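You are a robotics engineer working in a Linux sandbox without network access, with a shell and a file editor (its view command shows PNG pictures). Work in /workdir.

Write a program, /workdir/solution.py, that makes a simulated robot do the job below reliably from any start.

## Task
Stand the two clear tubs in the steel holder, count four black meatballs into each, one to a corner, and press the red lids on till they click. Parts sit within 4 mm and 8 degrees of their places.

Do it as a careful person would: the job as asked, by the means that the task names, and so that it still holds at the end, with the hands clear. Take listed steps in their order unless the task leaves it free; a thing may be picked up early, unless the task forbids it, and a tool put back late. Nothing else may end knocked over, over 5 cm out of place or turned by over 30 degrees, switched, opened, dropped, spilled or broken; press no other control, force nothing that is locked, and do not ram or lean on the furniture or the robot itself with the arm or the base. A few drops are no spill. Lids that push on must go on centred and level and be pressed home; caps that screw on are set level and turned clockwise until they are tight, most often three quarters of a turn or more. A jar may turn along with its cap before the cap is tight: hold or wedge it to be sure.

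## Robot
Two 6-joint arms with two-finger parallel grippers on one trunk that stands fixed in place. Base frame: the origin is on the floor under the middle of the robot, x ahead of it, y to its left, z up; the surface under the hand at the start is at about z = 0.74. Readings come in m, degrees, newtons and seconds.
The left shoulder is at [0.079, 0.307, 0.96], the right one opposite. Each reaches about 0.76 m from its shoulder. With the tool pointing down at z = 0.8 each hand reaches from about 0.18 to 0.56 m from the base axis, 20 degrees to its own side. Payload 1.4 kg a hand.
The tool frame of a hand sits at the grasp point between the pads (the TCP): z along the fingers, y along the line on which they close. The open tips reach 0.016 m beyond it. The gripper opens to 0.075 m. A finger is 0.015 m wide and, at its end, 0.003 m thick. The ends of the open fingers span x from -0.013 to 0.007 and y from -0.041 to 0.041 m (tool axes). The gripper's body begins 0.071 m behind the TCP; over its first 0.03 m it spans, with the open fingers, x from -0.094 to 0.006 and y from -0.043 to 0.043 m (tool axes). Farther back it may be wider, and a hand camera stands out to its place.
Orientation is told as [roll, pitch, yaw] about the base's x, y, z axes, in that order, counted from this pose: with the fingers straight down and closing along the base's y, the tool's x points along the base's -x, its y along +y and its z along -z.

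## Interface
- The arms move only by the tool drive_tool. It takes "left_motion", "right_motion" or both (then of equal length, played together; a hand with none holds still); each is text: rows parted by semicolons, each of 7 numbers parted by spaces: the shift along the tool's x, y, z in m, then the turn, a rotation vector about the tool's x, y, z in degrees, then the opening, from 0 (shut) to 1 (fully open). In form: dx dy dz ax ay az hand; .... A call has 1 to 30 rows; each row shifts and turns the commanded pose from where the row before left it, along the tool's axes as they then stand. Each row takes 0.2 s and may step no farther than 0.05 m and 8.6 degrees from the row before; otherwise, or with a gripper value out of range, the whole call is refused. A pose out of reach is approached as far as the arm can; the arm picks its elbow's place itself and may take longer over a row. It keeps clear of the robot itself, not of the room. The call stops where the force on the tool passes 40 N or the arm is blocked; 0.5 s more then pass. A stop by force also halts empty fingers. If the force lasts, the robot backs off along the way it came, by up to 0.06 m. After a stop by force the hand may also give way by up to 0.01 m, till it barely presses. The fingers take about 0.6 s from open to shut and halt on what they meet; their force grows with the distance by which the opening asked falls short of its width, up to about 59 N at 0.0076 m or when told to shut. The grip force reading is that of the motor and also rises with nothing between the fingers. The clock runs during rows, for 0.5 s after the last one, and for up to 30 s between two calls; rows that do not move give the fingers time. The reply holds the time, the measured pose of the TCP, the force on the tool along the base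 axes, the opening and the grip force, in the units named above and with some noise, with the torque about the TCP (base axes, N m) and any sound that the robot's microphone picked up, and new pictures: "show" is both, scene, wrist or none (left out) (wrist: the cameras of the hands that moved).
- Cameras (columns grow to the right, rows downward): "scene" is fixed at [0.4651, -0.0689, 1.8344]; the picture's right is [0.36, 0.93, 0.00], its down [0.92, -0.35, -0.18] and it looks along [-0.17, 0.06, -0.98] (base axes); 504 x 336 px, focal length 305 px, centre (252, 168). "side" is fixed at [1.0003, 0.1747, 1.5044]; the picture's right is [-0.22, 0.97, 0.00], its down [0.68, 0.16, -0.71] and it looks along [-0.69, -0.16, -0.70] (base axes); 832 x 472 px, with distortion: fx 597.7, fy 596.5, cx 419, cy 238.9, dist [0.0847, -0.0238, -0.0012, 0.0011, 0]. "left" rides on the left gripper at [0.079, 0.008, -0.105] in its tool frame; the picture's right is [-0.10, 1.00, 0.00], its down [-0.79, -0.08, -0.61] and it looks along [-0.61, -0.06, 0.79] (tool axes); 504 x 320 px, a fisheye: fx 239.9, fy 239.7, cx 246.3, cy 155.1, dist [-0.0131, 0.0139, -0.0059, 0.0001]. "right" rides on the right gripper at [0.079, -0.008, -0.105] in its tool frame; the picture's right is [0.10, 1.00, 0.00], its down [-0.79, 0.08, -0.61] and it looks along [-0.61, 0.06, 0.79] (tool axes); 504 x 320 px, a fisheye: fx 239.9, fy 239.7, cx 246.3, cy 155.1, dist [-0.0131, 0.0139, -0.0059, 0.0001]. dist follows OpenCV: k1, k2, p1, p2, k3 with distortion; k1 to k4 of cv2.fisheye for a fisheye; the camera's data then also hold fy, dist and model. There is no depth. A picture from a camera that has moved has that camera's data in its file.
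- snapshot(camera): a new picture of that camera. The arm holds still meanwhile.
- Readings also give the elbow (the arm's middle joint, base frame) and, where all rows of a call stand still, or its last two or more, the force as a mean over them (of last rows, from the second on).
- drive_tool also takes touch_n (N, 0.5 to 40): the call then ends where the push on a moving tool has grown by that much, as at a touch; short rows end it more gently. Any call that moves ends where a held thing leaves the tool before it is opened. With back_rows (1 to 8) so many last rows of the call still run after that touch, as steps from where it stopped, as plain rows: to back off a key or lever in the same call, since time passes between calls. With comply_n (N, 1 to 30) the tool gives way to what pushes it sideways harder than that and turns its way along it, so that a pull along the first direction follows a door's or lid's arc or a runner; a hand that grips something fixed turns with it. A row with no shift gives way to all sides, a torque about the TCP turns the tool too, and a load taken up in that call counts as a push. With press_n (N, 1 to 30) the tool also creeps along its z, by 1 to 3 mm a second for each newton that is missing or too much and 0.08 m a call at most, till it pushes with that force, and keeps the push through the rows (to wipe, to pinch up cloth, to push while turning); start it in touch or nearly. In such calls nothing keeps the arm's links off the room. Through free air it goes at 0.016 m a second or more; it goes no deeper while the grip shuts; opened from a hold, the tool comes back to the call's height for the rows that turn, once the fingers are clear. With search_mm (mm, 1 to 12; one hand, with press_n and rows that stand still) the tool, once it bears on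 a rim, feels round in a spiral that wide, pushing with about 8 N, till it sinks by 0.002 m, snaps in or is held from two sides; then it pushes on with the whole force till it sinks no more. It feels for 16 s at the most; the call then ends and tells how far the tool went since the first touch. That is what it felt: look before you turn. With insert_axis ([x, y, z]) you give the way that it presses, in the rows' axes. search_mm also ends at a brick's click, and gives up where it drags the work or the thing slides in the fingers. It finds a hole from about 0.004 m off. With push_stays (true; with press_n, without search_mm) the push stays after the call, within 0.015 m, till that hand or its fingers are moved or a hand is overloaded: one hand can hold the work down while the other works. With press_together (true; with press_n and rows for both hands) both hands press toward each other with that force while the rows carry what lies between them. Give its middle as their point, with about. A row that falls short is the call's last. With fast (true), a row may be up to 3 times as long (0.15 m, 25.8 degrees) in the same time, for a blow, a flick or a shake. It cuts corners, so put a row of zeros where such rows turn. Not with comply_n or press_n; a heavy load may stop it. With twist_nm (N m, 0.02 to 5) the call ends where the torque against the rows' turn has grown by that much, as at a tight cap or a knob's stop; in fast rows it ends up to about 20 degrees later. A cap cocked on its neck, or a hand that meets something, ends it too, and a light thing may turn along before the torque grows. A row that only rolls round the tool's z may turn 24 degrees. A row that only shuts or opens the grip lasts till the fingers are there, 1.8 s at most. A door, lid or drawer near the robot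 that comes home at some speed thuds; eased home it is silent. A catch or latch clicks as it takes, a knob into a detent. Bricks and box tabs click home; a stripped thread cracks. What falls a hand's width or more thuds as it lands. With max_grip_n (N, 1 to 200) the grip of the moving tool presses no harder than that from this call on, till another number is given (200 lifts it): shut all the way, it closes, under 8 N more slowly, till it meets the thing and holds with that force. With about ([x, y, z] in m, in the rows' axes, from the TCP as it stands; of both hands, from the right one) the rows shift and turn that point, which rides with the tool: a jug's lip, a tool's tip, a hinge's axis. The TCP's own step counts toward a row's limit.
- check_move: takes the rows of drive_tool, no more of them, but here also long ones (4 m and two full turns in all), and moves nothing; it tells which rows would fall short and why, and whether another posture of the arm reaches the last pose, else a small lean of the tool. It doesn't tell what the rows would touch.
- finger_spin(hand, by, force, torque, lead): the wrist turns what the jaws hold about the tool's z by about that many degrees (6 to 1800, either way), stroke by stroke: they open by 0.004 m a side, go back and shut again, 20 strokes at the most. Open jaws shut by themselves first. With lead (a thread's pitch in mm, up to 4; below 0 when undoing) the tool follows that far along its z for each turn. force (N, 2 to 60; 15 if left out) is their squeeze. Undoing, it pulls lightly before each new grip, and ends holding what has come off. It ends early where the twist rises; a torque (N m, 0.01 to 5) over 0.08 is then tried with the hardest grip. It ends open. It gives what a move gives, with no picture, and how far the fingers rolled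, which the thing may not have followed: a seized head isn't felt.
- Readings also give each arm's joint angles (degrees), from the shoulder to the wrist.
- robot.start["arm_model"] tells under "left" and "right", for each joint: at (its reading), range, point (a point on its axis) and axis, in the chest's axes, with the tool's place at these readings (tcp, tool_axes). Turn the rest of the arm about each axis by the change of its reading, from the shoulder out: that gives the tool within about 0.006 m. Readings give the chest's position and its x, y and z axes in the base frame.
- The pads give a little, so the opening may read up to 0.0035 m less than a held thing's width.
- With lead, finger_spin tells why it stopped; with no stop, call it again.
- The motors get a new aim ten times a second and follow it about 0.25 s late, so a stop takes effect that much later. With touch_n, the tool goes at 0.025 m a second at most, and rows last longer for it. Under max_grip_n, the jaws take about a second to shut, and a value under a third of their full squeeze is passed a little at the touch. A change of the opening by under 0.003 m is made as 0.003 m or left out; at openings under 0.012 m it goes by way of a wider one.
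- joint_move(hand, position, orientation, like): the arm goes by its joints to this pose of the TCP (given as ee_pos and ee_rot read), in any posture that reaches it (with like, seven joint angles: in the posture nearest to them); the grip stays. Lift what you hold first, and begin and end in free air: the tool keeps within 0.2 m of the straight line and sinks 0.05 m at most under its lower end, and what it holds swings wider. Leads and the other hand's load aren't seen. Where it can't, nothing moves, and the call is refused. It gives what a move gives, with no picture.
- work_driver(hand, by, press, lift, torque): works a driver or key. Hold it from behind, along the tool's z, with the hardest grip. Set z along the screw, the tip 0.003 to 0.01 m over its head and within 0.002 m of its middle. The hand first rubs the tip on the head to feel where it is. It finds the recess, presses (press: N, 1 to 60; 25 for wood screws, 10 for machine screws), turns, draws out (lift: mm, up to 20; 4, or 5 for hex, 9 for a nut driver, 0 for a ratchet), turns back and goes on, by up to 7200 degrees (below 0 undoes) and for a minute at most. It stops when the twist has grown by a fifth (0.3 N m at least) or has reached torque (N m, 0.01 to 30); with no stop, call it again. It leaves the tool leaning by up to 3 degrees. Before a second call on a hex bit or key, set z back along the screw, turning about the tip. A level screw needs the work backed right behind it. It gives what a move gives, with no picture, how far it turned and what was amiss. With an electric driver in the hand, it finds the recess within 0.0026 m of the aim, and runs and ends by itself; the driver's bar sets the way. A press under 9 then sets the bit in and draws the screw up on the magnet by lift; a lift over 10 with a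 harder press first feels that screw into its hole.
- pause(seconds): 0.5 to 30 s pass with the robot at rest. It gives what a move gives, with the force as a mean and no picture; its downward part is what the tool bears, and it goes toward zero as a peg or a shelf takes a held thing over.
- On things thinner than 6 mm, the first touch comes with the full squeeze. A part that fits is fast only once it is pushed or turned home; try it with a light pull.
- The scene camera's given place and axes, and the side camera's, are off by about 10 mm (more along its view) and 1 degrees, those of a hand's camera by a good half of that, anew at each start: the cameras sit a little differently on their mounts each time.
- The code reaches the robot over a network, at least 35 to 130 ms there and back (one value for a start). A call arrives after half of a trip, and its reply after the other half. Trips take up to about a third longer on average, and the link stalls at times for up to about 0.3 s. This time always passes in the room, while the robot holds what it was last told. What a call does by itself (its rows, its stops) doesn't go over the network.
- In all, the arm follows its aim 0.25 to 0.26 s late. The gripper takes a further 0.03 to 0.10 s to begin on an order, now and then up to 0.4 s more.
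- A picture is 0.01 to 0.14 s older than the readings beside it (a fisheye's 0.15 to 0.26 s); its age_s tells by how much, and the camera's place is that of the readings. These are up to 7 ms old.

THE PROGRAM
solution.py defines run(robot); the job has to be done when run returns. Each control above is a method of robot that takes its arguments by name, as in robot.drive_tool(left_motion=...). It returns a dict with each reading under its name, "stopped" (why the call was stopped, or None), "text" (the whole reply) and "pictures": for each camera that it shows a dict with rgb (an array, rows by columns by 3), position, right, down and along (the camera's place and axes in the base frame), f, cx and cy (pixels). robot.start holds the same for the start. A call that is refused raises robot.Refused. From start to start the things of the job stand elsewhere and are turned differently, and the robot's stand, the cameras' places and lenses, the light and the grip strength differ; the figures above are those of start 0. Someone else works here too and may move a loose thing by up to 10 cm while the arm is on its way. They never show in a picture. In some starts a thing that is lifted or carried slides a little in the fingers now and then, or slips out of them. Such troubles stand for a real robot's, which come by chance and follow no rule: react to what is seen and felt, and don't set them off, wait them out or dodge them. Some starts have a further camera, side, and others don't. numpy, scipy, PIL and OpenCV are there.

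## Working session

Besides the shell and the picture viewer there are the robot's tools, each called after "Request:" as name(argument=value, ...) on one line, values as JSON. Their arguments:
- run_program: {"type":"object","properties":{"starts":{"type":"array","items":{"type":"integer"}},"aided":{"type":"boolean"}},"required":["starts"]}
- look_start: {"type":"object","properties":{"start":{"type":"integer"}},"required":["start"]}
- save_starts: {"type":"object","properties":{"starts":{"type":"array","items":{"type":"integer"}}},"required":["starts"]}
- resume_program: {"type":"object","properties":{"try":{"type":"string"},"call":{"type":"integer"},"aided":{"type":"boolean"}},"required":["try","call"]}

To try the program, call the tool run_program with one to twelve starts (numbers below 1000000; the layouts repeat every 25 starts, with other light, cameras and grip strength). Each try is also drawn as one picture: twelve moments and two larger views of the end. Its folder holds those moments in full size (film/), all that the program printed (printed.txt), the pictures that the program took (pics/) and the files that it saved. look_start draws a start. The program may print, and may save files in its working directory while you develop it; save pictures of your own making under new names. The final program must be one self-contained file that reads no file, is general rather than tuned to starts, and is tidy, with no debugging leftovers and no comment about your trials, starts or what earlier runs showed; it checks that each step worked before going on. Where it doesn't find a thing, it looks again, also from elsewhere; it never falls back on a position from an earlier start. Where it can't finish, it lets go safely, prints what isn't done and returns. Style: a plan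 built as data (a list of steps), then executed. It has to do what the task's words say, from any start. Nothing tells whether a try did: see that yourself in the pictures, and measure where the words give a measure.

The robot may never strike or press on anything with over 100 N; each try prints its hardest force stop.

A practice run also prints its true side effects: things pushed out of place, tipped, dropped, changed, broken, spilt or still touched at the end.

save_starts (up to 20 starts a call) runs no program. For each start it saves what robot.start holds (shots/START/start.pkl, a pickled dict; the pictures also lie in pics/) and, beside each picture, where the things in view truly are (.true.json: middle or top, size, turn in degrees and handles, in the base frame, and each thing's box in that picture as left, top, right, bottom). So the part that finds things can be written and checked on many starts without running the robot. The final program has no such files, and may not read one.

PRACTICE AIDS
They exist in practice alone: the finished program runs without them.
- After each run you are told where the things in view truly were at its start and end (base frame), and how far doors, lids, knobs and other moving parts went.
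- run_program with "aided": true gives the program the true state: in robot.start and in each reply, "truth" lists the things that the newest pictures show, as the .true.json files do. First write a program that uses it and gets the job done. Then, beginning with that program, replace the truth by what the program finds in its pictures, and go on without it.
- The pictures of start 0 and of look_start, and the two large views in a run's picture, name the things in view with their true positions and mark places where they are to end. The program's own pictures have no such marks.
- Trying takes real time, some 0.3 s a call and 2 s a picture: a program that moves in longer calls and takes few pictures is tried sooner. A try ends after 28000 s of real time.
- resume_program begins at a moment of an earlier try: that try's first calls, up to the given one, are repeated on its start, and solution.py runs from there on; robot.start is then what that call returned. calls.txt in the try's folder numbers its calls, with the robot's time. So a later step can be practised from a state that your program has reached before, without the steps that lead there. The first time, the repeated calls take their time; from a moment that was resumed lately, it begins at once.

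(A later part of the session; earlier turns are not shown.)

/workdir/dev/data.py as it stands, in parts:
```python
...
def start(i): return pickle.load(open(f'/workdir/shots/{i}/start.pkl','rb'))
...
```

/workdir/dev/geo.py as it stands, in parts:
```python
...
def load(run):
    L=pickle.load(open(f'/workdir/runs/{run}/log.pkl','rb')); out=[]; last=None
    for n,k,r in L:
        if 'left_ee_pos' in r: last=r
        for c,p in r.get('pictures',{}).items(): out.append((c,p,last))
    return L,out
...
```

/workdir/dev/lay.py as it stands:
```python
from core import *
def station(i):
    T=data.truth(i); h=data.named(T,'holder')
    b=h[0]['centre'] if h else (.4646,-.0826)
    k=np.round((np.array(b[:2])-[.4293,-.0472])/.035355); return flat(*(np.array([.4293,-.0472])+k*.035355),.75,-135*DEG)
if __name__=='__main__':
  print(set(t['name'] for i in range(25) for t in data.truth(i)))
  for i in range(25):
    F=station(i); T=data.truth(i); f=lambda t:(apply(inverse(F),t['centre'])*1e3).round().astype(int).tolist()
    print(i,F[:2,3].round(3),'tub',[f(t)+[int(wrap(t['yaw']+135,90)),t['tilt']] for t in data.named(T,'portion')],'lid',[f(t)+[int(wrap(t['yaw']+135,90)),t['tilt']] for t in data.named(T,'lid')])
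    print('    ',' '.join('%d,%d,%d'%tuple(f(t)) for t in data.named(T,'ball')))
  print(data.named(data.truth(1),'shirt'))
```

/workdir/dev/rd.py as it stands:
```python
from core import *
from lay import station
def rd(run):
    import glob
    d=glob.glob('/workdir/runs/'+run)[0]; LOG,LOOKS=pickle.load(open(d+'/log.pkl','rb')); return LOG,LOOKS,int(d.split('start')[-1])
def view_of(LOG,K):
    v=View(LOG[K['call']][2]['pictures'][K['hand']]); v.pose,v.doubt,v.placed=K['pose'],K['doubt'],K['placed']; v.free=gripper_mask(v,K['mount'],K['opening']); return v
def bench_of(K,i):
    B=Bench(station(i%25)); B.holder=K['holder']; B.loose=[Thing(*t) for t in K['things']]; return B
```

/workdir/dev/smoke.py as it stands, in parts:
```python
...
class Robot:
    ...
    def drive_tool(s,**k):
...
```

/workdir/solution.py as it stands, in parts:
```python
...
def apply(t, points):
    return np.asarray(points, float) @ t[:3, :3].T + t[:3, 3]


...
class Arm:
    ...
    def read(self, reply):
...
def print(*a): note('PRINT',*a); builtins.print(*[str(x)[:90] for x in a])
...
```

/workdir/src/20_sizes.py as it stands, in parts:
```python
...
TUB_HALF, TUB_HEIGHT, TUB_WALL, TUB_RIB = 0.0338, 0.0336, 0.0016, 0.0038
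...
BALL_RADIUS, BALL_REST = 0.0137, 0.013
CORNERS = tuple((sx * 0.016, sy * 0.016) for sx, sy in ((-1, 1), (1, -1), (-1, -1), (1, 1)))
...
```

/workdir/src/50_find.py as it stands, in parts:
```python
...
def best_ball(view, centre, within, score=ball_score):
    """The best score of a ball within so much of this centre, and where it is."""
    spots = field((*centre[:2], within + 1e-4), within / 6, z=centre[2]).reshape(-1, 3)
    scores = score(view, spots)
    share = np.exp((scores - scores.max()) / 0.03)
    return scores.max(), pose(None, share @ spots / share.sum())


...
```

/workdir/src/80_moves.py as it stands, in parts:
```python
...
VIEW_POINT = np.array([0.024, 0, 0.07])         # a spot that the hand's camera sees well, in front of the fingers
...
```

```bash
cd /workdir; cp solution.py /tmp/solution_keep.py; python - <<'E'
import pickle
LOG,LOOKS=pickle.load(open('runs/022_start613/log.pkl','rb'))
for c in (258,260,261,267):
    print(c,[(t['name'][:5],t['centre'],t.get('tilt')) for t in LOG[c][2].get('truth') or [] if 'ball' in t['name'] or 'port' in t['name']])
print(LOG[260][1]['left_motion'].replace('; ','\n'))
open('/tmp/rows260.txt','w').write(LOG[260][1]['left_motion'])
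E
sed -n 255,264p runs/022_start613/calls.txt | cut -c1-150
cat > dev/mkexp.py <<'E'
import sys
rows=open('/tmp/rows260.txt').read()
open('/workdir/solution.py','w').write('''
import numpy as np
from scipy.spatial.transform import Rotation as Ro
ROWS=%r
PARTS=%s; UPBY=%s; STEPWISE=%s
def run(robot):
    rows=np.array([[float(x) for x in r.split()] for r in ROWS.split(';')]); g=rows[0,6]
    def go(rs,**k):
        for f in range(0,len(rs),30):
            r=robot.drive_tool(left_motion='; '.join(' '.join('%%.6f'%%v for v in x) for x in rs[f:f+30]),**k)
        print(r['clock'],r['left_ee_pos'],r['left_ee_rot'],r['left_joint angles'],r['stopped'])
        return r
    print(robot.start['left_ee_pos'])
    if UPBY:
        R=Ro.from_euler('xyz',robot.start['left_ee_rot'],degrees=True).as_matrix()@np.diag([-1,1,-1])
        go([np.r_[R.T@[0,0,UPBY],0,0,0,g]]+[np.r_[np.zeros(6),g]]*2)
    out=[]
    for r in rows:
        for k in range(PARTS): out.append(np.r_[Ro.from_rotvec(-np.radians(r[3:6])*k/PARTS).apply(r[:3])/PARTS,r[3:6]/PARTS,g])
    if STEPWISE:
        for k in range(0,len(out),PARTS): go(out[k:k+PARTS])
    else: go(out)
    r=go([np.r_[np.zeros(6),g]],show='wrist')
    print([(t['centre'],t.get('tilt')) for t in r['truth'] if 'port' in t['name']])
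'''%(rows,*sys.argv[1:4]))
E
python dev/mkexp.py 3 0 1
```

```text
258 [('porti', [0.576, 0.016, 0.775], 0), ('boile', [0.662, -0.119, 0.764], 0), ('boile', [0.529, -0.051, 0.773], 0), ('boile', [0.552, 0.015, 0.773], 0), ('boile', [0.645, 0.11, 0.753], 153), ('porti', [0.506, -0.052, 0.775], 0), ('boile', [0.575, 0.042, 0.773], 43), ('boile', [0.605, -0.073, 0.764], 0), ('boile', [0.6, 0.017, 0.773], 0), ('boile', [0.576, -0.009, 0.772], 127)]
260 [('porti', [0.483, 0.042, 0.789], 86), ('boile', [0.662, -0.119, 0.764], 0), ('boile', [0.528, -0.051, 0.773], 0), ('boile', [0.493, 0.036, 0.773], 68), ('boile', [0.384, 0.027, 0.795], 153), ('porti', [0.506, -0.052, 0.775], 0), ('boile', [0.466, 0.041, 0.767], 155), ('boile', [0.605, -0.073, 0.764], 0), ('boile', [0.39, -0.025, 0.763], 139), ('boile', [0.408, 0.022, 0.763], 81)]
261 [('porti', [0.483, 0.042, 0.789], 86), ('boile', [0.662, -0.119, 0.764], 0), ('boile', [0.528, -0.051, 0.773], 0), ('boile', [0.493, 0.036, 0.773], 68), ('boile', [0.384, 0.027, 0.795], 153), ('porti', [0.506, -0.052, 0.775], 0), ('boile', [0.466, 0.041, 0.767], 155), ('boile', [0.605, -0.073, 0.764], 0), ('boile', [0.39, -0.025, 0.763], 139), ('boile', [0.408, 0.022, 0.763], 81)]
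267 [('porti', [0.483, 0.042, 0.789], 86), ('boile', [0.662, -0.119, 0.764], 0), ('boile', [0.528, -0.051, 0.773], 0), ('boile', [0.493, 0.036, 0.773], 68), ('boile', [0.383, 0.027, 0.763], 154), ('porti', [0.506, -0.052, 0.775], 0), ('boile', [0.466, 0.041, 0.767], 155), ('boile', [0.605, -0.073, 0.764], 0), ('boile', [0.39, -0.025, 0.763], 139), ('boile', [0.41, 0.022, 0.763], 91)]
-0.023143 -0.001615 -0.015121 0.544628 -2.294784 -0.618236 0.000000
-0.014748 0.000111 -0.016348 0.142265 -0.370833 -0.071015 0.000000
-0.006419 0.000531 -0.008366 0.000391 -0.001548 -0.000399 0.000000
0.019016 -0.021066 -0.004566 2.959806 0.355806 2.978465 0.000000
0.017122 -0.022875 -0.017611 2.508945 0.086252 2.881336 0.000000
0.020076 -0.021445 -0.018524 2.503882 0.081780 2.888215 0.000000
0.022951 -0.020041 -0.019286 2.499100 0.077066 2.894627 0.000000
0.025718 -0.018666 -0.019896 2.494613 0.072038 2.900564 0.000000
0.028352 -0.017324 -0.020354 2.490429 0.066627 2.906023 0.000000
0.030827 -0.016014 -0.020662 2.486557 0.060768 2.911003 0.000000
0.026266 -0.012101 -0.016601 1.986662 0.044065 2.332072 0.000000
0.013597 -0.005966 -0.008266 0.992522 0.020422 1.167045 0.000000
0.029157 0.000532 0.022783 -0.325267 2.988499 0.346418 0.000000
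0.005824 0.000005 0.006814 -0.000287 0.002631 0.210305 0.000000
0.000000 0.000000 0.000000 0.000000 0.000000 0.000000 0.000000
0.000000 0.000000 0.000000 0.000000 0.000000 0.000000 0.000000
0.000000 0.000000 0.000000 0.000000 0.000000 0.000000 0.000000
-0.014134 0.004512 -0.005840 -1.136708 -1.432002 -1.549678 0.000000
255 653.4 s drive_tool
256 655.9 s drive_tool
257 657.8 s drive_tool
258 660.0 s drive_tool
259 662.5 s drive_tool
260 667.5 s drive_tool
261 668.5 s drive_tool
262 670.9 s drive_tool
263 672.0 s drive_tool
264 673.2 s drive_tool
```

Request:
resume_program(try="022_start613", call=259, aided=true)

```text
start 613: the program ran to its end; ended at 686 s after 19 calls; force stops 0; side effects: po ball3 is still touched; picture: runs/023_start613/film.png
truly, at the start (base frame, m): portion tub middle [0.491, 0.117, 0.767], turned -135.0 degrees; boiled meatball middle [0.662, -0.119, 0.764], turned -7.0 degrees; boiled meatball middle [0.595, 0.108, 0.763], turned -16.0 degrees; boiled meatball middle [0.484, -0.142, 0.763], turned -46.0 degrees; boiled meatball middle [0.645, 0.109, 0.753], turned -144.0 degrees; portion tub middle [0.427, 0.032, 0.767], turned 32.0 degrees; boiled meatball middle [0.431, -0.104, 0.763], turned -129.0 degrees; boiled meatball middle [0.605, -0.073, 0.764], turned 124.0 degrees; boiled meatball middle [0.574, -0.139, 0.764], turned 1.0 degrees; boiled meatball middle [0.575, 0.172, 0.752], turned 96.0 degrees; tub lid middle [0.363, -0.069, 0.762], turned -135.0 degrees; tub lid middle [0.521, -0.221, 0.762], turned 1.0 degrees; tub holder middle [0.535, -0.012, 0.759], turned -135.0 degrees; grey work board middle [0.513, -0.046, 0.753], turned -135.0 degrees
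truly, at the end (base frame, m): portion tub middle [0.576, 0.016, 0.775], turned -135.0 degrees; boiled meatball middle [0.662, -0.119, 0.764], turned -7.0 degrees; boiled meatball middle [0.529, -0.051, 0.773], turned -32.0 degrees; boiled meatball middle [0.552, 0.015, 0.773], turned -29.0 degrees; boiled meatball middle [0.386, 0.027, 0.795], turned -175.0 degrees; portion tub middle [0.506, -0.052, 0.775], turned 45.0 degrees; boiled meatball middle [0.575, 0.042, 0.773], turned -141.0 degrees; boiled meatball middle [0.605, -0.073, 0.764], turned 124.0 degrees; boiled meatball middle [0.6, 0.017, 0.773], turned -41.0 degrees; boiled meatball middle [0.576, -0.009, 0.772], turned 63.0 degrees; tub lid middle [0.363, -0.069, 0.762], turned -135.0 degrees; tub lid middle [0.521, -0.221, 0.762], turned 1.0 degrees; tub holder middle [0.535, -0.012, 0.759], turned -135.0 degrees; grey work board middle [0.513, -0.046, 0.753], turned -135.0 degrees; red t-shirt middle [0.738, 0.183, 0.784], its own corners (two of the hem, then the upper outer ends) [[0.678, 0.111, 0.743], [0.733, 0.204, 0.742], [0.773, 0.035, 0.752], [0.647, 0.177, 0.741]], the middle of its top edge [0.839, 0.239, 0.745], 12% lying open
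[0.6522, 0.1107, 0.7897]
663.9 [0.6536, 0.1101, 0.7906] [3.3, -38.5, -2.6] [20.5, 69.7, 0.0, 44.1, 29.9, 104.2, 14.4] None
665.3 [0.6549, 0.109, 0.8088] [3.2, -38.7, -2.6] [20.6, 69.0, 0.0, 41.3, 33.1, 104.2, 14.4] None
666.7 [0.6559, 0.1084, 0.8191] [3.1, -38.8, -2.6] [20.6, 68.7, 0.0, 39.6, 35.0, 104.2, 14.4] None
667.9 [0.6371, 0.0927, 0.8159] [3.2, -37.7, -5.4] [22.4, 64.8, 0.0, 47.6, 31.9, 103.4, 13.8] None
669.2 [0.6123, 0.0711, 0.8208] [2.6, -37.8, -8.9] [25.0, 58.7, 0.0, 58.4, 26.7, 102.3, 12.9] None
670.4 [0.5834, 0.0559, 0.8226] [2.8, -37.6, -12.8] [27.4, 53.1, 0.0, 68.7, 22.1, 101.7, 11.8] None
671.6 [0.549, 0.0422, 0.8238] [2.7, -37.5, -16.6] [30.2, 47.1, 0.0, 79.4, 17.3, 100.9, 11.0] None
672.9 [0.515, 0.033, 0.8239] [2.7, -37.5, -20.5] [32.8, 41.7, 0.0, 89.3, 12.6, 100.0, 9.8] None
674.1 [0.4759, 0.0285, 0.8217] [2.5, -37.4, -24.1] [35.4, 36.0, 0.0, 99.7, 7.9, 99.3, 9.1] None
675.3 [0.4368, 0.0298, 0.8202] [2.3, -37.1, -27.6] [37.9, 30.3, 0.0, 109.7, 3.7, 98.4, 8.3] None
676.5 [0.4054, 0.0336, 0.8188] [2.1, -37.4, -30.7] [39.8, 25.5, 0.0, 118.0, -0.3, 97.5, 7.3] None
677.8 [0.3889, 0.0368, 0.8158] [2.1, -37.6, -32.2] [40.8, 23.3, 0.0, 122.6, -2.9, 97.3, 6.9] None
679.0 [0.3874, 0.0375, 0.7998] [2.1, -37.2, -32.3] [40.9, 25.7, 0.0, 123.5, -5.8, 97.3, 6.9] None
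680.2 [0.3892, 0.0359, 0.7928] [2.1, -37.6, -32.4] [40.9, 27.1, 0.0, 123.7, -7.9, 97.3, 6.8] None
681.4 [0.3895, 0.0356, 0.7929] [2.1, -37.7, -32.4] [40.9, 27.1, 0.0, 123.7, -8.0, 97.3, 6.8] None
682.7 [0.3893, 0.0357, 0.7927] [2.1, -37.7, -32.4] [40.9, 27.1, 0.0, 123.8, -8.0, 97.3, 6.8] None
683.9 [0.3892, 0.0357, 0.7925] [2.1, -37.7, -32.4] [40.9, 27.1, 0.0, 123.8, -8.0, 97.3, 6.8] None
685.1 [0.39, 0.0365, 0.7926] [2.1, -37.8, -32.2] [40.8, 27.2, 0.0, 123.7, -8.1, 97.4, 6.9] None
685.9 [0.3901, 0.0364, 0.7926] [2.1, -37.8, -32.2] [40.8, 27.2, 0.0, 123.7, -8.1, 97.4, 6.9] None
[([0.576, 0.016, 0.775], 0), ([0.506, -0.052, 0.775], 0)]
```

```bash
cd /workdir; python dev/mkexp.py 1 0.010 0
```

```text
(no output)
```

Request:
resume_program(try="022_start613", call=259, aided=true)

```text
start 613: the program ran to its end; ended at 669 s after 3 calls; force stops 0; side effects: po ball3 is still touched; picture: runs/024_start613/film.png
truly, at the start (base frame, m): portion tub middle [0.491, 0.117, 0.767], turned -135.0 degrees; boiled meatball middle [0.662, -0.119, 0.764], turned -7.0 degrees; boiled meatball middle [0.595, 0.108, 0.763], turned -16.0 degrees; boiled meatball middle [0.484, -0.142, 0.763], turned -46.0 degrees; boiled meatball middle [0.645, 0.109, 0.753], turned -144.0 degrees; portion tub middle [0.427, 0.032, 0.767], turned 32.0 degrees; boiled meatball middle [0.431, -0.104, 0.763], turned -129.0 degrees; boiled meatball middle [0.605, -0.073, 0.764], turned 124.0 degrees; boiled meatball middle [0.574, -0.139, 0.764], turned 1.0 degrees; boiled meatball middle [0.575, 0.172, 0.752], turned 96.0 degrees; tub lid middle [0.363, -0.069, 0.762], turned -135.0 degrees; tub lid middle [0.521, -0.221, 0.762], turned 1.0 degrees; tub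 holder middle [0.535, -0.012, 0.759], turned -135.0 degrees; grey work board middle [0.513, -0.046, 0.753], turned -135.0 degrees
truly, at the end (base frame, m): portion tub middle [0.576, 0.016, 0.775], turned -135.0 degrees; boiled meatball middle [0.662, -0.119, 0.764], turned -7.0 degrees; boiled meatball middle [0.529, -0.051, 0.773], turned -32.0 degrees; boiled meatball middle [0.552, 0.015, 0.773], turned -29.0 degrees; boiled meatball middle [0.383, 0.029, 0.803], turned -175.0 degrees; portion tub middle [0.506, -0.052, 0.775], turned 45.0 degrees; boiled meatball middle [0.575, 0.042, 0.773], turned -141.0 degrees; boiled meatball middle [0.605, -0.073, 0.764], turned 124.0 degrees; boiled meatball middle [0.6, 0.017, 0.773], turned -41.0 degrees; boiled meatball middle [0.576, -0.009, 0.772], turned 63.0 degrees; tub lid middle [0.363, -0.069, 0.762], turned -135.0 degrees; tub lid middle [0.521, -0.221, 0.762], turned 1.0 degrees; tub holder middle [0.535, -0.012, 0.759], turned -135.0 degrees; grey work board middle [0.513, -0.046, 0.753], turned -135.0 degrees; red t-shirt middle [0.738, 0.183, 0.784], its own corners (two of the hem, then the upper outer ends) [[0.678, 0.111, 0.743], [0.733, 0.204, 0.742], [0.773, 0.035, 0.752], [0.647, 0.177, 0.741]], the middle of its top edge [0.839, 0.239, 0.745], 12% lying open
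[0.6522, 0.1107, 0.7897]
663.8 [0.6511, 0.1108, 0.7894] [3.5, -38.0, -2.8] [20.6, 69.4, 0.0, 44.8, 30.0, 104.2, 14.4] None
668.0 [0.3871, 0.0384, 0.8009] [2.2, -36.9, -32.1] [40.8, 25.5, 0.0, 123.3, -5.1, 97.4, 7.0] None
669.0 [0.3873, 0.0384, 0.801] [2.2, -36.9, -32.1] [40.8, 25.5, 0.0, 123.2, -5.1, 97.4, 7.0] None
[([0.576, 0.016, 0.775], 0), ([0.506, -0.052, 0.775], 0)]
```

```bash
cd /workdir; cp /tmp/solution_keep.py solution.py; cat dev/mk dev/ed.py; cat src/50_find.py; python dev/ends.py 22
```

```text
#!/bin/sh
cd /workdir; cat src/[0-9]*.py "$@" > solution.py; python dev/lint.py; python -c "import solution"
def sub(f,a,b,n=1):
    f='/workdir/'+f; s=open(f).read(); assert s.count(a)>=1,(f,a); assert n==0 or s.count(a)==n,(f,a,s.count(a)); open(f,'w').write(s.replace(a,b))
def between(f,a,b,new):
    f='/workdir/'+f; s=open(f).read(); i=s.index(a); j=s.index(b,i) if b else len(s); open(f,'w').write(s[:i]+new+s[j:])
ARM,BENCH,MOVES,JOB,FIND,MODELS,SIZES,XLOG='src/60_arm.py','src/70_bench.py','src/80_moves.py','src/90_job.py','src/50_find.py','src/40_models.py','src/20_sizes.py','dev/xlog.py'
# ---------------------------------------------------------------- finding things in a picture

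def red_mask(view, level=0.35):
    return (view.red > level * view.light) & (view.red > 14) & (view.free > 0)


def label_ends(view, z):
    """The pixels at both ends of each red patch that has about the shape of the holder's label at height z."""
    patches, count = ndimage.label(ndimage.binary_closing(red_mask(view, 0.15), np.ones((3, 3))))
    found = []
    for index in np.flatnonzero(np.bincount(patches.ravel())[1:] > 25) + 1:
        spots = view.on_plane(view.grid[patches == index], z)
        corners = cv2.boxPoints(cv2.minAreaRect(spots[:, :2].astype(np.float32)))
        sides = np.linalg.norm(corners - np.roll(corners, -1, 0), axis=1)
        corners = np.roll(corners, -sides[:2].argmin(), 0)
        if 0.7 < sides.max() / (2 * LABEL[2]) < 1.35 and 0.35 < sides.min() / (2 * LABEL[3]) < 1.9:
            found.append(view.project([[*corners[:2].mean(0), z], [*corners[2:].mean(0), z]]))
    return found


def pin_to_label(view, seen, doubt, ends):
    """The holder's pose in the camera's frame, its doubt and the surprise, once the label's ends lie at these pixels."""
    points = np.array([[LABEL[0] + side * LABEL[2], LABEL[1], PLATE_TOP] for side in (1, -1)])
    motion = np.zeros(6)
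    for _ in range(4):
        uv = [view.pixels(apply(seen @ nudge(motion + 1e-5 * d), points)).ravel() for d in np.eye(7, 6, -1)]
        slope = (np.array(uv[1:]) - uv[0]).T / 1e-5
        gain = doubt @ slope.T @ np.linalg.inv(slope @ doubt @ slope.T + 2.5 ** 2 * np.eye(4))
        motion = gain @ (ends.ravel() - uv[0] + slope @ motion)
    return seen @ nudge(motion), doubt - gain @ slope @ doubt, motion @ np.linalg.solve(doubt, motion)


def mount_doubt(view):
    """The doubt of a fixed camera's pose as it is told, as that of a small motion of the base frame."""
    about = carry_over(view.pose)
    return about @ spread(0.008, 0.02, 1.1, 1.1) @ about.T


def doubt_at(view, where):
    """The doubt of the view's pose, as that of a small motion of a thing that it shows."""
    back = carry_over(inverse(where))
    return back @ view.doubt @ back.T


def find_holder(view, level, model):
    """The pose of the holder, standing at this level, and the fit of the model round it; None where it isn't seen."""
    found = []
    for ends in label_ends(view, level + PLATE_TOP):
        for pair in (ends, ends[::-1]):
            first, second = view.on_plane(pair, level + PLATE_TOP)
            guess = flat(*(first + second)[:2] / 2, level, np.arctan2(*(first - second)[1::-1])) @ flat(0, -LABEL[1], 0)
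            doubt = doubt_at(view, guess) + spread(0.008, 0.001, 0.1, 5)
            seen, doubt, _ = pin_to_label(view, inverse(view.pose) @ guess, doubt, pair)
            fit = fit_edges(view, model, seen, doubt, holder_boxes(), tries=150)
            if fit.count > 15 and fit.support > 0.55:
                found.append((flat(*view.on_plane(view.pixels(fit.pose[:3, 3]), level), yaw_of(view.pose @ fit.pose)), fit))
    return max(found, key=lambda pair: pair[1].score, default=None)


def outside(place, points):
    """How far points lie outside a rectangle; below 0 inside."""
    over = np.abs(np.asarray(points)[..., :2] - place[:2]) - place[2:]
    return np.linalg.norm(np.maximum(over, 0), axis=-1) + np.minimum(over.max(-1), 0)


def ground(points, holder, overhang=0.006):
    """The height of what lies under these points: holder, tray, board or table."""
    level = np.where(outside(TRAY, points) < 0, TRAY_FLOOR, 0.0)
    level = np.where(outside(PLATE, apply(inverse(holder), points)) < overhang, PLATE_TOP, level)
    return np.where(outside(BOARD, points) < overhang, level, -BOARD_THICKNESS)


def askew(seat):
    """(pose, doubt) of each way in which a tub may hang in a pocket with one side on the rim."""
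    rise = POCKET_RIM - PLATE_TOP
    tip, doubt = turn([0, -rise / (2 * TUB_HALF), 0]), np.diag((tolerance(0.001, 0.0005, 0.7, 1.2) * [2, 1, 1, 1, 1, 1]) ** 2)
    return [(side @ pose(tip, (shift, 0, rise / 2)), doubt) for side in quarters(seat) for shift in (0.004, 0.009)]


def resting(where, half, holder):
    """(pose, doubt) of each way in which a square thing may lie at about this place.

    It lies level, or askew on the holder or the tray, or tipped over the board's edge.
    """
    middle, out = where[:3, 3], outside(BOARD, where[:3, 3])
    level, doubt = flat(*middle[:2], ground(middle, holder, 0.015), yaw_of(where)), spread(0.005, 0.0007, 0.5, 4)
    ways, corners = [(level, doubt)], apply(level, square(0, 0, half, half, 0))
    if min(outside(PLATE, apply(inverse(holder), corners)).min(), outside(TRAY, corners).min()) < -0.003:
        ways.append((flat(*middle[:2], 0.013, yaw_of(where)), spread(0.006, 0.005, 8, 5)))
    if not -0.012 < out < 1.5 * half:
        return ways
    axis = (np.abs(middle[:2] - BOARD[:2]) - BOARD[2:]).argmax()
    outward = np.eye(3)[axis] * np.sign(middle[axis] - BOARD[axis])
    edge = np.r_[middle[:2], 0] - out * outward
    beyond = ((corners - edge) @ outward).max()
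    tip = turn(np.cross(UP, outward) * np.arcsin(BOARD_THICKNESS / max(beyond, 0.025)))
    return ways + [(pose(tip, edge - tip @ edge) @ flat(*middle[:2], 0, yaw_of(where)), doubt)]


def field(region, step, yaw=0.0, z=0.0):
    """A square grid of points over a region (x, y, half size); the first index runs along its own x."""
    ticks = np.arange(-region[2], region[2], step)
    return apply(flat(*region[:2], z, yaw), np.stack(np.meshgrid(ticks, ticks, [0], indexing="ij"), -1)[:, :, 0])


def peaks(score, least):
    return np.argwhere((score == ndimage.maximum_filter(score, 5)) & (score > least))


def distance(first, second):
    return np.linalg.norm(first[:2, 3] - second[:2, 3])


def thin_out(found, apart):
    """The best of (score, pose) pairs, no two of them nearer than apart."""
    kept = []
    for score, where in sorted(found, key=lambda pair: -pair[0])[:400]:
        if all(distance(where, other) > apart for _, other in kept):
            kept.append((score, where))
    return kept


def across(ways):
    """Two unit vectors square to each of these directions."""
    first = unit(np.cross(ways, [0.6, 0.8, 0.01]))
    return first, np.cross(unit(ways), first)


def ball_spokes(view, centres, count):
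    """For a ball at each of these points: its middle in the picture, and the ways from there to its outline."""
    local = apply(inverse(view.pose), centres)
    middle = view.pixels(local)[..., None, :]
    first, second = (view.pixels(local + BALL_RADIUS * way)[..., None, :] - middle for way in across(local))
    angles = np.arange(count)[:, None] * 2 * np.pi / count
    return middle, np.cos(angles) * first + np.sin(angles) * second


def ball_score(view, centres):
    """How well a dark, olive disc of a ball's size shows at each of these points, up to 1."""
    middle, spokes = ball_spokes(view, centres, 14)
    channels = cv2.GaussianBlur(np.dstack([np.log(view.value + 8), view.tint, view.red / (view.light + 15)]), (0, 0), 0.6)
    core, inner, outer = (view.sample(channels, middle + share * spokes) for share in (0.4, 0.72, 1.27))
    clear = view.sample(view.free, middle + 1.27 * spokes) > 0.99
    contrast = np.tanh((outer[..., 0] - np.maximum(inner[..., 0], np.median(core[..., 0], -1)[..., None])) / 0.35)
    outline = (contrast * clear).sum(-1) / np.maximum(clear.sum(-1), 10)
    olive = np.median(np.concatenate([core[..., 1], inner[..., 1]], -1), -1)
    colour = 6 * np.clip(olive - np.median(outer[..., 1], -1), -0.01, 0.045) + 3 * np.clip(olive, -0.02, 0.03) - 0.36
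    return outline + colour - 3 * np.maximum(np.median(core[..., 2], -1) - 0.1, 0)


def circle_score(view, centres):
    """How much of a ball's outline shows as a crisp, round edge at each of these points. Unlike a disc, shadows have none."""
    middle, spokes = ball_spokes(view, centres, 28)
    slopes = np.dstack([ndimage.gaussian_filter(np.log(view.value + 8), 0.9, order=order) for order in ((0, 1), (1, 0))])
    out, crisp = unit(spokes), 0
    for share in (0.95, 1, 1.05):
        slope = view.sample(slopes, middle + share * spokes)
        outward, sideways = (slope * out).sum(-1), np.abs(slope[..., 0] * out[..., 1] - slope[..., 1] * out[..., 0])
        crisp = np.maximum(crisp, np.tanh((np.maximum(outward, -outward / 2) - 2 * sideways) / 0.05))
    clear = view.sample(view.free, middle + 1.1 * spokes) > 0.99
    return (crisp * clear).sum(-1) / np.maximum(clear.sum(-1), 20)


def near_ball(view, centres):
    """The score of a ball at each of these points in a close view."""
    return circle_score(view, centres) + 0.2 * ball_score(view, centres)


def best_ball(view, centre, within, score=ball_score):
    """The best score of a ball within so much of this centre, and where it is."""
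    spots = field((*centre[:2], within + 1e-4), within / 6, z=centre[2]).reshape(-1, 3)
    scores = score(view, spots)
    share = np.exp((scores - scores.max()) / 0.03)
    return scores.max(), pose(None, share @ spots / share.sum())


def trace_ball(view, centre, holder):
    """The score and pose of the loose ball whose outline a close view shows best round this centre."""
    spots = field((*centre[:2], 0.02), 0.0013).reshape(-1, 3)
    spots = spots[np.abs(outside(BOARD, spots) - 0.006) > 0.004]
    spots[:, 2] = ground(spots, holder) + BALL_REST
    return best_ball(view, spots[near_ball(view, spots).argmax()], 0.002, near_ball)


def steadied(eye, seen, known):
    """Where a ball lies that is seen at one point and was known at another: a level view tells little of how far off it is."""
    ray = unit(seen - eye)
    level = unit(ray * [1, 1, 0])
    beyond = (known - seen) @ level
    return seen + level * beyond / (1 + (1.4 * ray[2] / (ray @ level)) ** 2) / (1 + (beyond / 0.016) ** 4)


def slid_ball(view, centre, sideways):
    """Where a ball between the fingers has got to: it stays at this centre unless it shows clearly better nearby."""
    aside, up = np.meshgrid(np.linspace(-0.004, 0.004, 13), np.linspace(-0.012, 0.004, 17))
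    spots = np.r_[[centre], centre + np.outer(aside, sideways) + np.outer(up, UP)]
    unlikely = np.r_[0, 0.15 + 0.03 * ((aside / 0.002) ** 2 + (up / 0.005) ** 2).ravel()]
    return spots[(circle_score(view, spots) - unlikely).argmax()]


def apparent_ball(view, centre):
    """The score and seeming centre of a ball with this true one, as seen from a stretched arm that may hang low."""
    shifts = (field((0, 0, 0.0097), 0.0012)[:, :, None] + np.outer(np.arange(-0.01, 0.022, 0.0012), UP)).reshape(-1, 3)
    scores = circle_score(view, centre + shifts)
    shares = np.exp((scores - scores.max()) / 0.06 - 0.5 * np.sum((shifts / [0.0025, 0.0025, 0.008]) ** 2, axis=1))
    return scores[shares.argmax()], centre + shares @ shifts / shares.sum()


def tub_shift(view, seat, balls, boxes):
    """How far a tub stands off its seat. The cross of ribs on its floor tells, as light or dark lines between the balls."""
    offsets, shift = np.linspace(-0.005, 0.005, 41), np.zeros(3)
    strips = np.stack(np.meshgrid(offsets, np.linspace(-0.03, 0.03, 61), [TUB_RIB + 0.001]), -1)[:, :, 0]
    for axis, order in enumerate(([0, 1, 2], [1, 0, 2])):
        spots = apply(seat, strips[..., order])
        clear = view.sees(spots) & ~hidden(spots, view.eye, boxes)
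        for ball in balls:
            clear &= np.linalg.norm(np.cross(ball - view.eye, unit(spots - view.eye)), axis=-1) > BALL_RADIUS + 0.0015
        clear = ndimage.minimum_filter1d(clear, 13, axis=1, mode="constant")
        light = ndimage.gaussian_filter1d(np.log(view.sample(view.light, view.project(spots)) + 16), 1, axis=1)
        left, right = (ndimage.uniform_filter1d((light - np.roll(light, k, 1)) * clear, 3, axis=0) for k in (6, -6))
        ridge = np.tanh(np.minimum(np.abs(left), np.abs(right)) / 0.03) * (left * right > 0) * clear
        shares = (ridge.sum(0) / np.maximum(clear.sum(0), 8) + 0.02) ** 3 * np.exp(-(offsets / 0.0024) ** 4)
        shift[axis] = shares @ offsets / shares.sum()
    return shift


def find_balls(views, region, holder):
    """(score, pose) of what looks like a ball lying in the region."""
    spots, found = field(region, 0.003), []
    spots[..., 2] = ground(spots, holder) + BALL_REST
    for view in views:
        wanted = view.sees(spots) & (np.abs(outside(BOARD, spots) - 0.006) > 0.003)
        score = np.zeros(wanted.shape)
        score[wanted] = ball_score(view, spots[wanted]) if wanted.any() else 0
        steep = -unit(spots - view.eye)[..., 2]
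        for i, j in peaks(score, 0.3):
            best, where = best_ball(view, spots[i, j], 0.003)
            found.append((best - 0.5 * max(0.8 - steep[i, j], 0) * (len(views) > 1), where))
    return thin_out([pair for pair in found if pair[0] > 0.35], 0.005)


def tub_score(view, region, yaw, step):
    """How much each point of the turned field looks like the middle of an upright tub turned by yaw."""
    half, length, total = round(TUB_HALF / step), int(0.052 / step) | 1, 0
    plain = view.free * (cv2.dilate(red_mask(view, 0.25).astype(np.float32), np.ones((5, 5))) == 0)
    both = cv2.GaussianBlur(np.dstack([view.tint, np.log(view.light + 16)]), (0, 0), 0.7)
    levels = [view.project(field(region, step, yaw, z)) for z in (0.001, TUB_HEIGHT)]
    layers = [(view.sample(both, pixels), view.sample(plain, pixels) > 0.99) for pixels in levels]
    ways = unit(field(region, step, yaw) - view.eye) @ turn([0, 0, yaw])

    def lines(layer, axis, order, blur, usual, glare):
        """Faint steps or ridges across the axis, averaged along a wall's length."""
        image, clear = layer
        change = ndimage.gaussian_filter1d(image, blur, axis=axis, order=order) / usual
        change = np.tanh(change) / (1 + (change[..., 1:] / glare) ** 2) * ndimage.minimum_filter1d(clear, 5, axis=axis)[..., None]
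        return ndimage.uniform_filter1d(change, length, axis=1 - axis)

    for axis in (0, 1):
        slopes = [lines(layer, axis, 1, 0.8, [0.003, 0.006], 12) for layer in layers]
        for side in (1, -1):
            low, high = (np.roll(side * slope, -side * half, axis) for slope in slopes)
            far = np.tanh(np.roll(side * ways[..., axis], -side * half, axis) / 0.1)[..., None]
            outer, inner = np.where(far > 0, high, low), np.abs(far) * np.where(far > 0, low, high)
            total = total - outer[..., 0] + 0.6 * inner[..., 0] + 0.5 * np.abs(outer[..., 1]) + 0.3 * np.abs(inner[..., 1])
        rib = lines(layers[0], axis, 2, 1.0, [0.0015, 0.003], 18)
        total = total - rib[..., 0] + np.abs(rib[..., 1])
    return total / 8


def lid_score(view, region, yaw, step):
    """How much each point of the turned field looks like the middle of a lid turned by yaw."""
    pixels = view.project(field(region, step, yaw, LID_PLATE))
    red = view.sample(red_mask(view).astype(np.float32), pixels)
    free = view.sample(view.free, pixels)
    sizes = [int((2 * LID_HALF + more) / step) | 1 for more in (-0.004, 0.008, 0.022)]
    red_in, plain_in, plain_near, plain_far, free_near, free_far = (
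        cv2.boxFilter(image, -1, (sizes[k],) * 2, normalize=False) / sizes[0] ** 2
        for image, k in ((red, 0), (free - red, 0), (free - red, 1), (free - red, 2), (free, 1), (free, 2)))
    ringed = (plain_far - plain_near) / np.maximum(free_far - free_near, 0.2)
    return (0.7 * np.minimum(red_in / 0.6, 1) + 0.3 * red_in) * (0.4 + 0.6 * ringed) - 2 * plain_in


def find_squares(views, region, score, least, step=0.002):
    """(score, pose) of the places and turns at which the score, taken over the views, peaks."""
    found, wide = [], (*region[:2], region[2] + 0.05)
    for yaw in np.arange(0, 90, 6) * DEG:
        spots = field(wide, step, yaw)
        weights = [cv2.blur(view.sees(spots).astype(np.float32), (35, 35)) for view in views]
        total = sum(score(view, wide, yaw, step) * weight for view, weight in zip(views, weights))
        total = total / np.maximum(sum(weights), 0.5) * (np.linalg.norm(spots[..., :2] - region[:2], axis=-1) < region[2])
        found += [(total[i, j], flat(*spots[i, j], yaw)) for i, j in peaks(total, least)]
    return thin_out(found, 0.05)


def find(kind, views, region, holder):
    if kind == "ball":
        return find_balls(views, region, holder)
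    return find_squares(views, region, *((tub_score, 0.4) if kind == "tub" else (lid_score, 0.6)))


022_start601 +2.6 +2.4 -1.2 +2.4 +1.4 +2.0 -1.2 -2.1
022_start603 +3.3 +1.1 +2.4 -3.1 -1.9 -2.1 +1.4 +1.7
022_start608 +2.4 +2.0 +2.4 -1.2 -1.2 +1.4 +0.4 +1.4
022_start613 +1.7 +3.5 +1.7 +2.4
28 [2.  2.4 2.7 3.2 3.5 3.5] mean [0.72 0.57]
max axis [1.7 1.7 1.7 1.7 1.7 1.7 1.7 1.7 1.7 1.7 1.7 2.4 2.4 3.1 3.1]
[{'name': 'boiled meatball', 'centre': [0.665, -0.118, 0.764], 'size': [0.028, 0.028, 0.026], 'yaw': -7.0, 'tilt': 0, 'foot_top_z': [0.751, 0.777]}, {'name': 'boiled meatball', 'centre': [0.535, -0.048, 0.773], 'size': [0.028, 0.028, 0.026], 'yaw': -37.0, 'tilt': 0, 'foot_top_z': [0.76, 0.786]}, {'name': 'boiled meatball', 'centre': [0.446, 0.054, 0.766], 'size': [0.028, 0.028, 0.026], 'yaw': 96.0, 'tilt': 74, 'foot_top_z': [0.743, 0.788]}]
[{'name': 'portion tub', 'centre': [0.442, 0.063, 0.783], 'size': [0.067, 0.067, 0.034], 'yaw': -50.0, 'tilt': 90, 'foot_top_z': [0.75, 0.817]}]
```

```bash
cd /workdir; grep -n -E "=====|inspect|PRINT" runs/022_start613/notes.txt | cut -c1-220 | head -50; cat dev/t_steep.py; cat dev/xresume.py
```

```text
1:[0] ===== find the things cpu 1
5:[8] ===== stand tub 1 in the holder cpu 19
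49:[30] inspect False err [-0.3  0.1 -0.6] yaw 1.0 tilt 0.0/0 [] []
50:[30] ===== stand tub 2 in the holder cpu 31
95:[54] inspect False err [-0.1  0.8 -0.6] yaw 0.0 tilt 0.0/0 [] []
96:[54] ===== put ball 1 into tub 1 cpu 40
147:[90] inspect False err [-0.2  0.  -0.6] yaw 1.0 tilt 0.0/0 [[-13.4, 16.1]] [[-13, 16, 15]]
148:[90] ===== put ball 2 into tub 1 cpu 54
173:[105] inspect False err [-1.8  0.4 -0.6] yaw 1.0 tilt 0.0/0 [[-11.5, 15.7], [15.1, -15.3]] [[16, -16, 15], [-11, 15, 15]]
174:[105] ===== see that 2 balls sit in the corners of tub 1 cpu 62
177:[106] inspect False err [-1.1  0.5 -0.6] yaw 1.0 tilt 0.0/0 [[-12.7, 15.7], [14.9, -15.3]] [[15, -16, 15], [-12, 15, 15]]
193:[122] inspect False err [-0.4  0.3 -0.6] yaw 0.0 tilt 0.0/0 [[-17.6, 17.1], [17.1, -17.3]] [[17, -19, 15], [-17, 16, 15]]
194:[122] ===== put ball 3 into tub 1 cpu 65
221:[142] inspect False err [-1.8 -0.4 -0.6] yaw 0.0 tilt 0.0/0 [[-16.7, 17.5], [17.4, -17.4], [-11.3, -17.2]] [[19, -18, 15], [-11, -18, 15], [-16, 17, 15]]
222:[142] ===== put ball 4 into tub 1 cpu 73
271:[170] inspect False err [-0.1 -0.5 -0.6] yaw 0.0 tilt 0.0/0 [[-18.8, 17.8], [16.0, -16.6], [-13.1, -18.1], [13.9, 15.3]] [[18, -17, 15], [-13, -18, 15], [-17, 18, 15], [14, 16, 14]]
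272:[170] ===== see that 4 balls sit in the corners of tub 1 cpu 89
275:[171] inspect False err [ 0.2 -0.5 -0.6] yaw 0.0 tilt 0.0/0 [[-18.1, 17.3], [16.3, -17.5], [-12.9, -18.8], [13.8, 14.3]] [[18, -17, 15], [-13, -18, 15], [-17, 18, 15], [14, 16, 14]]
291:[183] inspect False err [-0.1  0.2 -0.6] yaw 0.0 tilt 0.0/0 [[-18.1, 16.4], [16.8, -17.9], [-13.0, -19.3], [16.1, 16.6]] [[18, -17, 15], [-13, -19, 15], [-17, 17, 15], [16, 18, 14]]
292:[183] PRINT see that 4 balls sit in the corners of tub 1: a ball lies off its place
306:[193] inspect False err [-1.4  1.4 -0.6] yaw 0.0 tilt 0.0/0 [[-17.6, 16.4], [17.6, -18.1], [-12.6, -21.0], [16.4, 15.0]] [[19, -18, 15], [-12, -20, 15], [-16, 15, 15], [18, 15, 14]]
307:[193] PRINT see that 4 balls sit in the corners of tub 1: a ball lies off its place
329:[221] inspect False err [-0.3  1.1 -0.6] yaw 0.0 tilt 0.0/0 [[-18.8, 15.6], [16.6, -17.9], [-17.0, -20.3], [18.4, 16.6]] [[18, -17, 15], [-17, -20, 15], [-17, 15, 15], [18, 17, 14]]
330:[221] ===== put ball 1 into tub 2 cpu 96
376:[248] inspect True err [ 0.3 -0.2 -0.6] yaw 0.0 tilt 0.0/0 [[-16.8, 15.5]] [[-17, 16, 15]]
377:[248] ===== put ball 2 into tub 2 cpu 108
431:[288] inspect True err [-0.1 -0.4 -0.6] yaw 0.0 tilt 0.0/0 [[-16.8, 15.2], [13.6, -11.8]] [[-17, 15, 15], [14, -12, 15]]
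432:[288] ===== see that 2 balls sit in the corners of tub 2 cpu 122
449:[303] inspect True err [ 0.2  0.2 -0.6] yaw 0.0 tilt 0.0/0 [[-18.8, 16.9], [16.7, -15.4]] [[-19, 17, 15], [16, -15, 15]]
450:[303] ===== put ball 3 into tub 2 cpu 125
477:[317] inspect True err [ 0.2  0.1 -0.6] yaw 0.0 tilt 0.0/0 [[-19.1, 16.8], [17.7, -14.9], [-12.4, -15.6]] [[-19, 17, 15], [17, -14, 15], [-13, -16, 15]]
478:[317] ===== put ball 4 into tub 2 cpu 132
503:[334] inspect True err [-0.   0.3 -0.6] yaw 0.0 tilt 0.0/0 [[-19.0, 16.8], [18.1, -15.6], [-12.5, -15.4], [15.2, 13.1]] [[-19, 16, 15], [18, -15, 15], [13, 12, 15], [-13, -16, 15]]
504:[334] ===== see that 4 balls sit in the corners of tub 2 cpu 139
518:[344] inspect True err [-0.  -0.4 -0.6] yaw 0.0 tilt 0.0/0 [[-19.0, 16.9], [17.4, -15.3], [-14.9, -17.9], [17.1, 15.2]] [[-19, 17, 15], [18, -14, 15], [16, 15, 15], [-15, -17, 15]]
519:[344] ===== press the lid onto tub 1 cpu 142
549:[365] PRINT press the lid onto tub 1: the lid did not click
569:[383] PRINT press the lid onto tub 1: the lid did not click
600:[405] PRINT press the lid onto tub 1: the lid did not click
620:[424] PRINT press the lid onto tub 1: the lid did not click
649:[442] PRINT press the lid onto tub 1: the lid did not click
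671:[465] PRINT press the lid onto tub 1: the lid did not click
700:[485] PRINT press the lid onto tub 1: the lid did not click
722:[506] PRINT press the lid onto tub 1: the lid did not click
751:[527] PRINT press the lid onto tub 1: the lid did not click
773:[549] PRINT press the lid onto tub 1: the lid did not click
774:[549] ===== press the lid onto tub 2 cpu 178
784:[551] PRINT press the lid onto tub 2: the right hand does not get to its place
816:[572] PRINT not done: press the lid onto tub 1
from t_plan import *
seen=set()
for i in range(25):
    key=tuple(station(i)[:2,3].round(2))
    if key in seen: continue
    seen.add(key)
    W,B=setup(i)
    for p in B.pockets: p.tub=Thing('tub',B.seat(p),2)
    B.loose=[t for t in B.loose if t.kind!='tub']
    for p in B.pockets:
        out=[]; point=apply(B.seat(p),[0,0,.015])
        for a in W.arms:
            g=hand_poses(point,VIEW_POINT); co,L=pose_costs(B,a,g,.036,None,.02)
            sl=np.degrees(np.arccos(unit((g@a.mount)[:,:3,3]-point)[:,2]))
            o=[]
            for w in(0,2,6):
                c=co+w*(sl/20)**2; b=c.argmin(); o.append('%.1f/%d'%(co[b],sl[b]) if np.isfinite(c[b]) else '-')
            out.append(a.hand[0]+' '+' '.join(o))
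        print(i,apply(B.station,point),out)

import zlib,base64,io
class _U(pickle.Unpickler):
    def find_class(s,m,n): return globals()[n] if m=='oldsol' else super().find_class(m,n)
def restore(robot):
    S=_U(io.BytesIO(zlib.decompress(base64.b64decode(STATE)))).load(); now=robot.start
    fake=dict(rgb=np.zeros((8,8,3)),f=100,cx=4,cy=4,right=[1,0,0],down=[0,1,0],along=[0,0,1],position=[0,0,0])
    robot.start=dict(S['start'],pictures={c:fake for c in S['cams']}); robot.see(robot.start); robot.see(now)
    w=Worker(robot); w.__dict__.update(S['worker']); w.bench=Bench(S['bench']['station']); w.bench.__dict__.update(S['bench']); w.bench.pile_gaps=w.bench.pile_gaps.astype(float)
    for a,d in zip(w.arms,S['arms']): a.__dict__.update(d); a.read(now)
    w.active=None if S['active'] is None else w.arms[S['active']]
    return w
def _run(robot):
    w=restore(robot)
    if 'experiment' in globals(): return experiment(w)
    for step in PLAN: w.do(step)
    w.withdraw()
    for step in PLAN:
        if not w.state(step)[0]: print("not done:", step.text)
```

```bash
cd /workdir/dev; sed -i 's/for w in(0,2,6):/for w in(35,70,120):/; s/c=co+w\*(sl\/20)\*\*2/c=co+w*(1-np.cos(sl*DEG))/' t_steep.py; OMP_NUM_THREADS=1 python t_steep.py
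```

```text
0 [ 0.5  -0.05  0.77] ['r 0.2/7 0.6/3 0.6/3', 'l 4.8/3 4.8/3 4.8/3']
0 [ 0.44 -0.12  0.77] ['r 0.2/7 0.6/3 0.6/3', 'l 1.2/3 1.2/3 1.2/3']
1 [ 0.47 -0.02  0.77] ['r 0.2/8 0.6/3 0.6/3', 'l 0.2/7 0.6/3 0.6/3']
1 [ 0.4  -0.09  0.77] ['r 0.2/8 0.6/3 0.6/3', 'l 0.2/7 0.6/3 0.6/3']
3 [ 0.47 -0.16  0.77] ['r 0.2/8 0.6/3 0.6/3', 'l 2.0/52 2.0/52 2.0/52']
3 [ 0.4  -0.23  0.77] ['r 0.2/8 0.6/3 0.6/3', 'l 2.5/52 2.5/52 2.5/52']
4 [ 0.47 -0.09  0.77] ['r 0.2/7 0.6/3 0.6/3', 'l 0.6/3 0.6/3 0.6/3']
4 [ 0.4  -0.16  0.77] ['r 0.2/7 0.6/3 0.6/3', 'l 5.2/3 5.2/3 5.2/3']
6 [ 0.43 -0.05  0.77] ['r 0.2/8 0.6/3 0.6/3', 'l 0.2/8 0.6/3 0.6/3']
6 [ 0.37 -0.12  0.77] ['r 0.2/8 0.6/3 0.6/3', 'l 0.2/8 0.6/3 0.6/3']
8 [ 0.54 -0.09  0.77] ['r 0.2/8 0.6/3 0.6/3', 'l 2.0/52 2.0/52 2.0/52']
8 [ 0.47 -0.16  0.77] ['r 0.2/8 0.6/3 0.6/3', 'l 2.0/52 2.0/52 2.0/52']
11 [0.54 0.05 0.77] ['r 6.0/3 6.0/3 6.0/3', 'l 0.2/7 0.6/3 0.6/3']
11 [ 0.47 -0.02  0.77] ['r 0.2/8 0.6/3 0.6/3', 'l 0.2/7 0.6/3 0.6/3']
13 [0.58 0.02 0.77] ['r 2.0/52 2.0/52 2.0/52', 'l 6.6/3 6.6/3 6.6/3']
13 [ 0.51 -0.05  0.77] ['r 0.2/7 0.6/3 0.6/3', 'l 5.3/3 5.3/3 5.3/3']
15 [0.5  0.02 0.77] ['r 0.6/3 0.6/3 0.6/3', 'l 0.2/7 0.6/3 0.6/3']
15 [ 0.44 -0.05  0.77] ['r 0.2/7 0.6/3 0.6/3', 'l 0.2/7 0.6/3 0.6/3']
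18 [ 0.5  -0.13  0.77] ['r 0.2/8 0.6/3 0.6/3', 'l 2.0/52 2.0/52 2.0/52']
18 [ 0.44 -0.19  0.77] ['r 0.2/8 0.6/3 0.6/3', 'l 2.0/52 2.0/52 2.0/52']
```

```bash
cd /workdir/dev; cat > t_gone.py <<'E'
# scores of present / absent balls in inspection looks
from rd import *
import glob,re
P=[];A=[]
for d in sorted(glob.glob('/workdir/runs/02[012]_*')):
    try: LOG,LOOKS,i=rd(d.split('/')[-1])
    except Exception as e: continue
    calls={int(m.group(1)) for m in re.finditer(r'^\[(\d+)\] inspect',open(d+'/notes.txt').read(),re.M)}
    for K in LOOKS:
        if K['call'] not in calls or not K['placed'] or K['held']: continue
        v=view_of(LOG,K); tubs=[t for t in K['tubs'] if t is not None]
        if not tubs: continue
        aim=apply(K['tool'],VIEW_POINT); T=min(tubs,key=lambda t:np.linalg.norm(t[:2,3]-aim[:2]))
        if np.linalg.norm(T[:2,3]-aim[:2])>.03: continue
        B=[t[1] for t in K['truth'] if 'ball' in t[0]]
        for c in CORNERS:
            cell=apply(T,[*(0.92*np.array(c)),TUB_WALL+BALL_REST]); s=best_ball(v,cell,.007,near_ball)[0]
            there=any(np.linalg.norm(b-cell)<.011 for b in B)
            (P if there else A).append((round(s,2),d[-12:],K['call']))
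P.sort();A.sort(); print(len(P),P[:12]); print(len(A),A[-12:])
E
OMP_NUM_THREADS=1 python t_gone.py
```

```text
266 [(np.float64(0.42), '022_start613', 221), (np.float64(0.55), '022_start613', 193), (np.float64(0.58), '022_start613', 170), (np.float64(0.61), '022_start613', 171), (np.float64(0.61), '022_start613', 193), (np.float64(0.62), '022_start613', 171), (np.float64(0.63), '021_start522', 103), (np.float64(0.64), '021_start522', 117), (np.float64(0.65), '021_start522', 117), (np.float64(0.67), '022_start613', 221), (np.float64(0.69), '022_start613', 183), (np.float64(0.69), '022_start613', 183)]
138 [(np.float64(0.16), '022_start608', 90), (np.float64(0.17), '021_start519', 158), (np.float64(0.17), '022_start601', 158), (np.float64(0.17), '022_start608', 81), (np.float64(0.17), '022_start613', 106), (np.float64(0.18), '021_start522', 79), (np.float64(0.2), '021_start517', 160), (np.float64(0.2), '022_start608', 160), (np.float64(0.2), '022_start613', 105), (np.float64(0.25), '021_start519', 78), (np.float64(0.26), '022_start613', 122), (np.float64(0.33), '021_start519', 93)]
```

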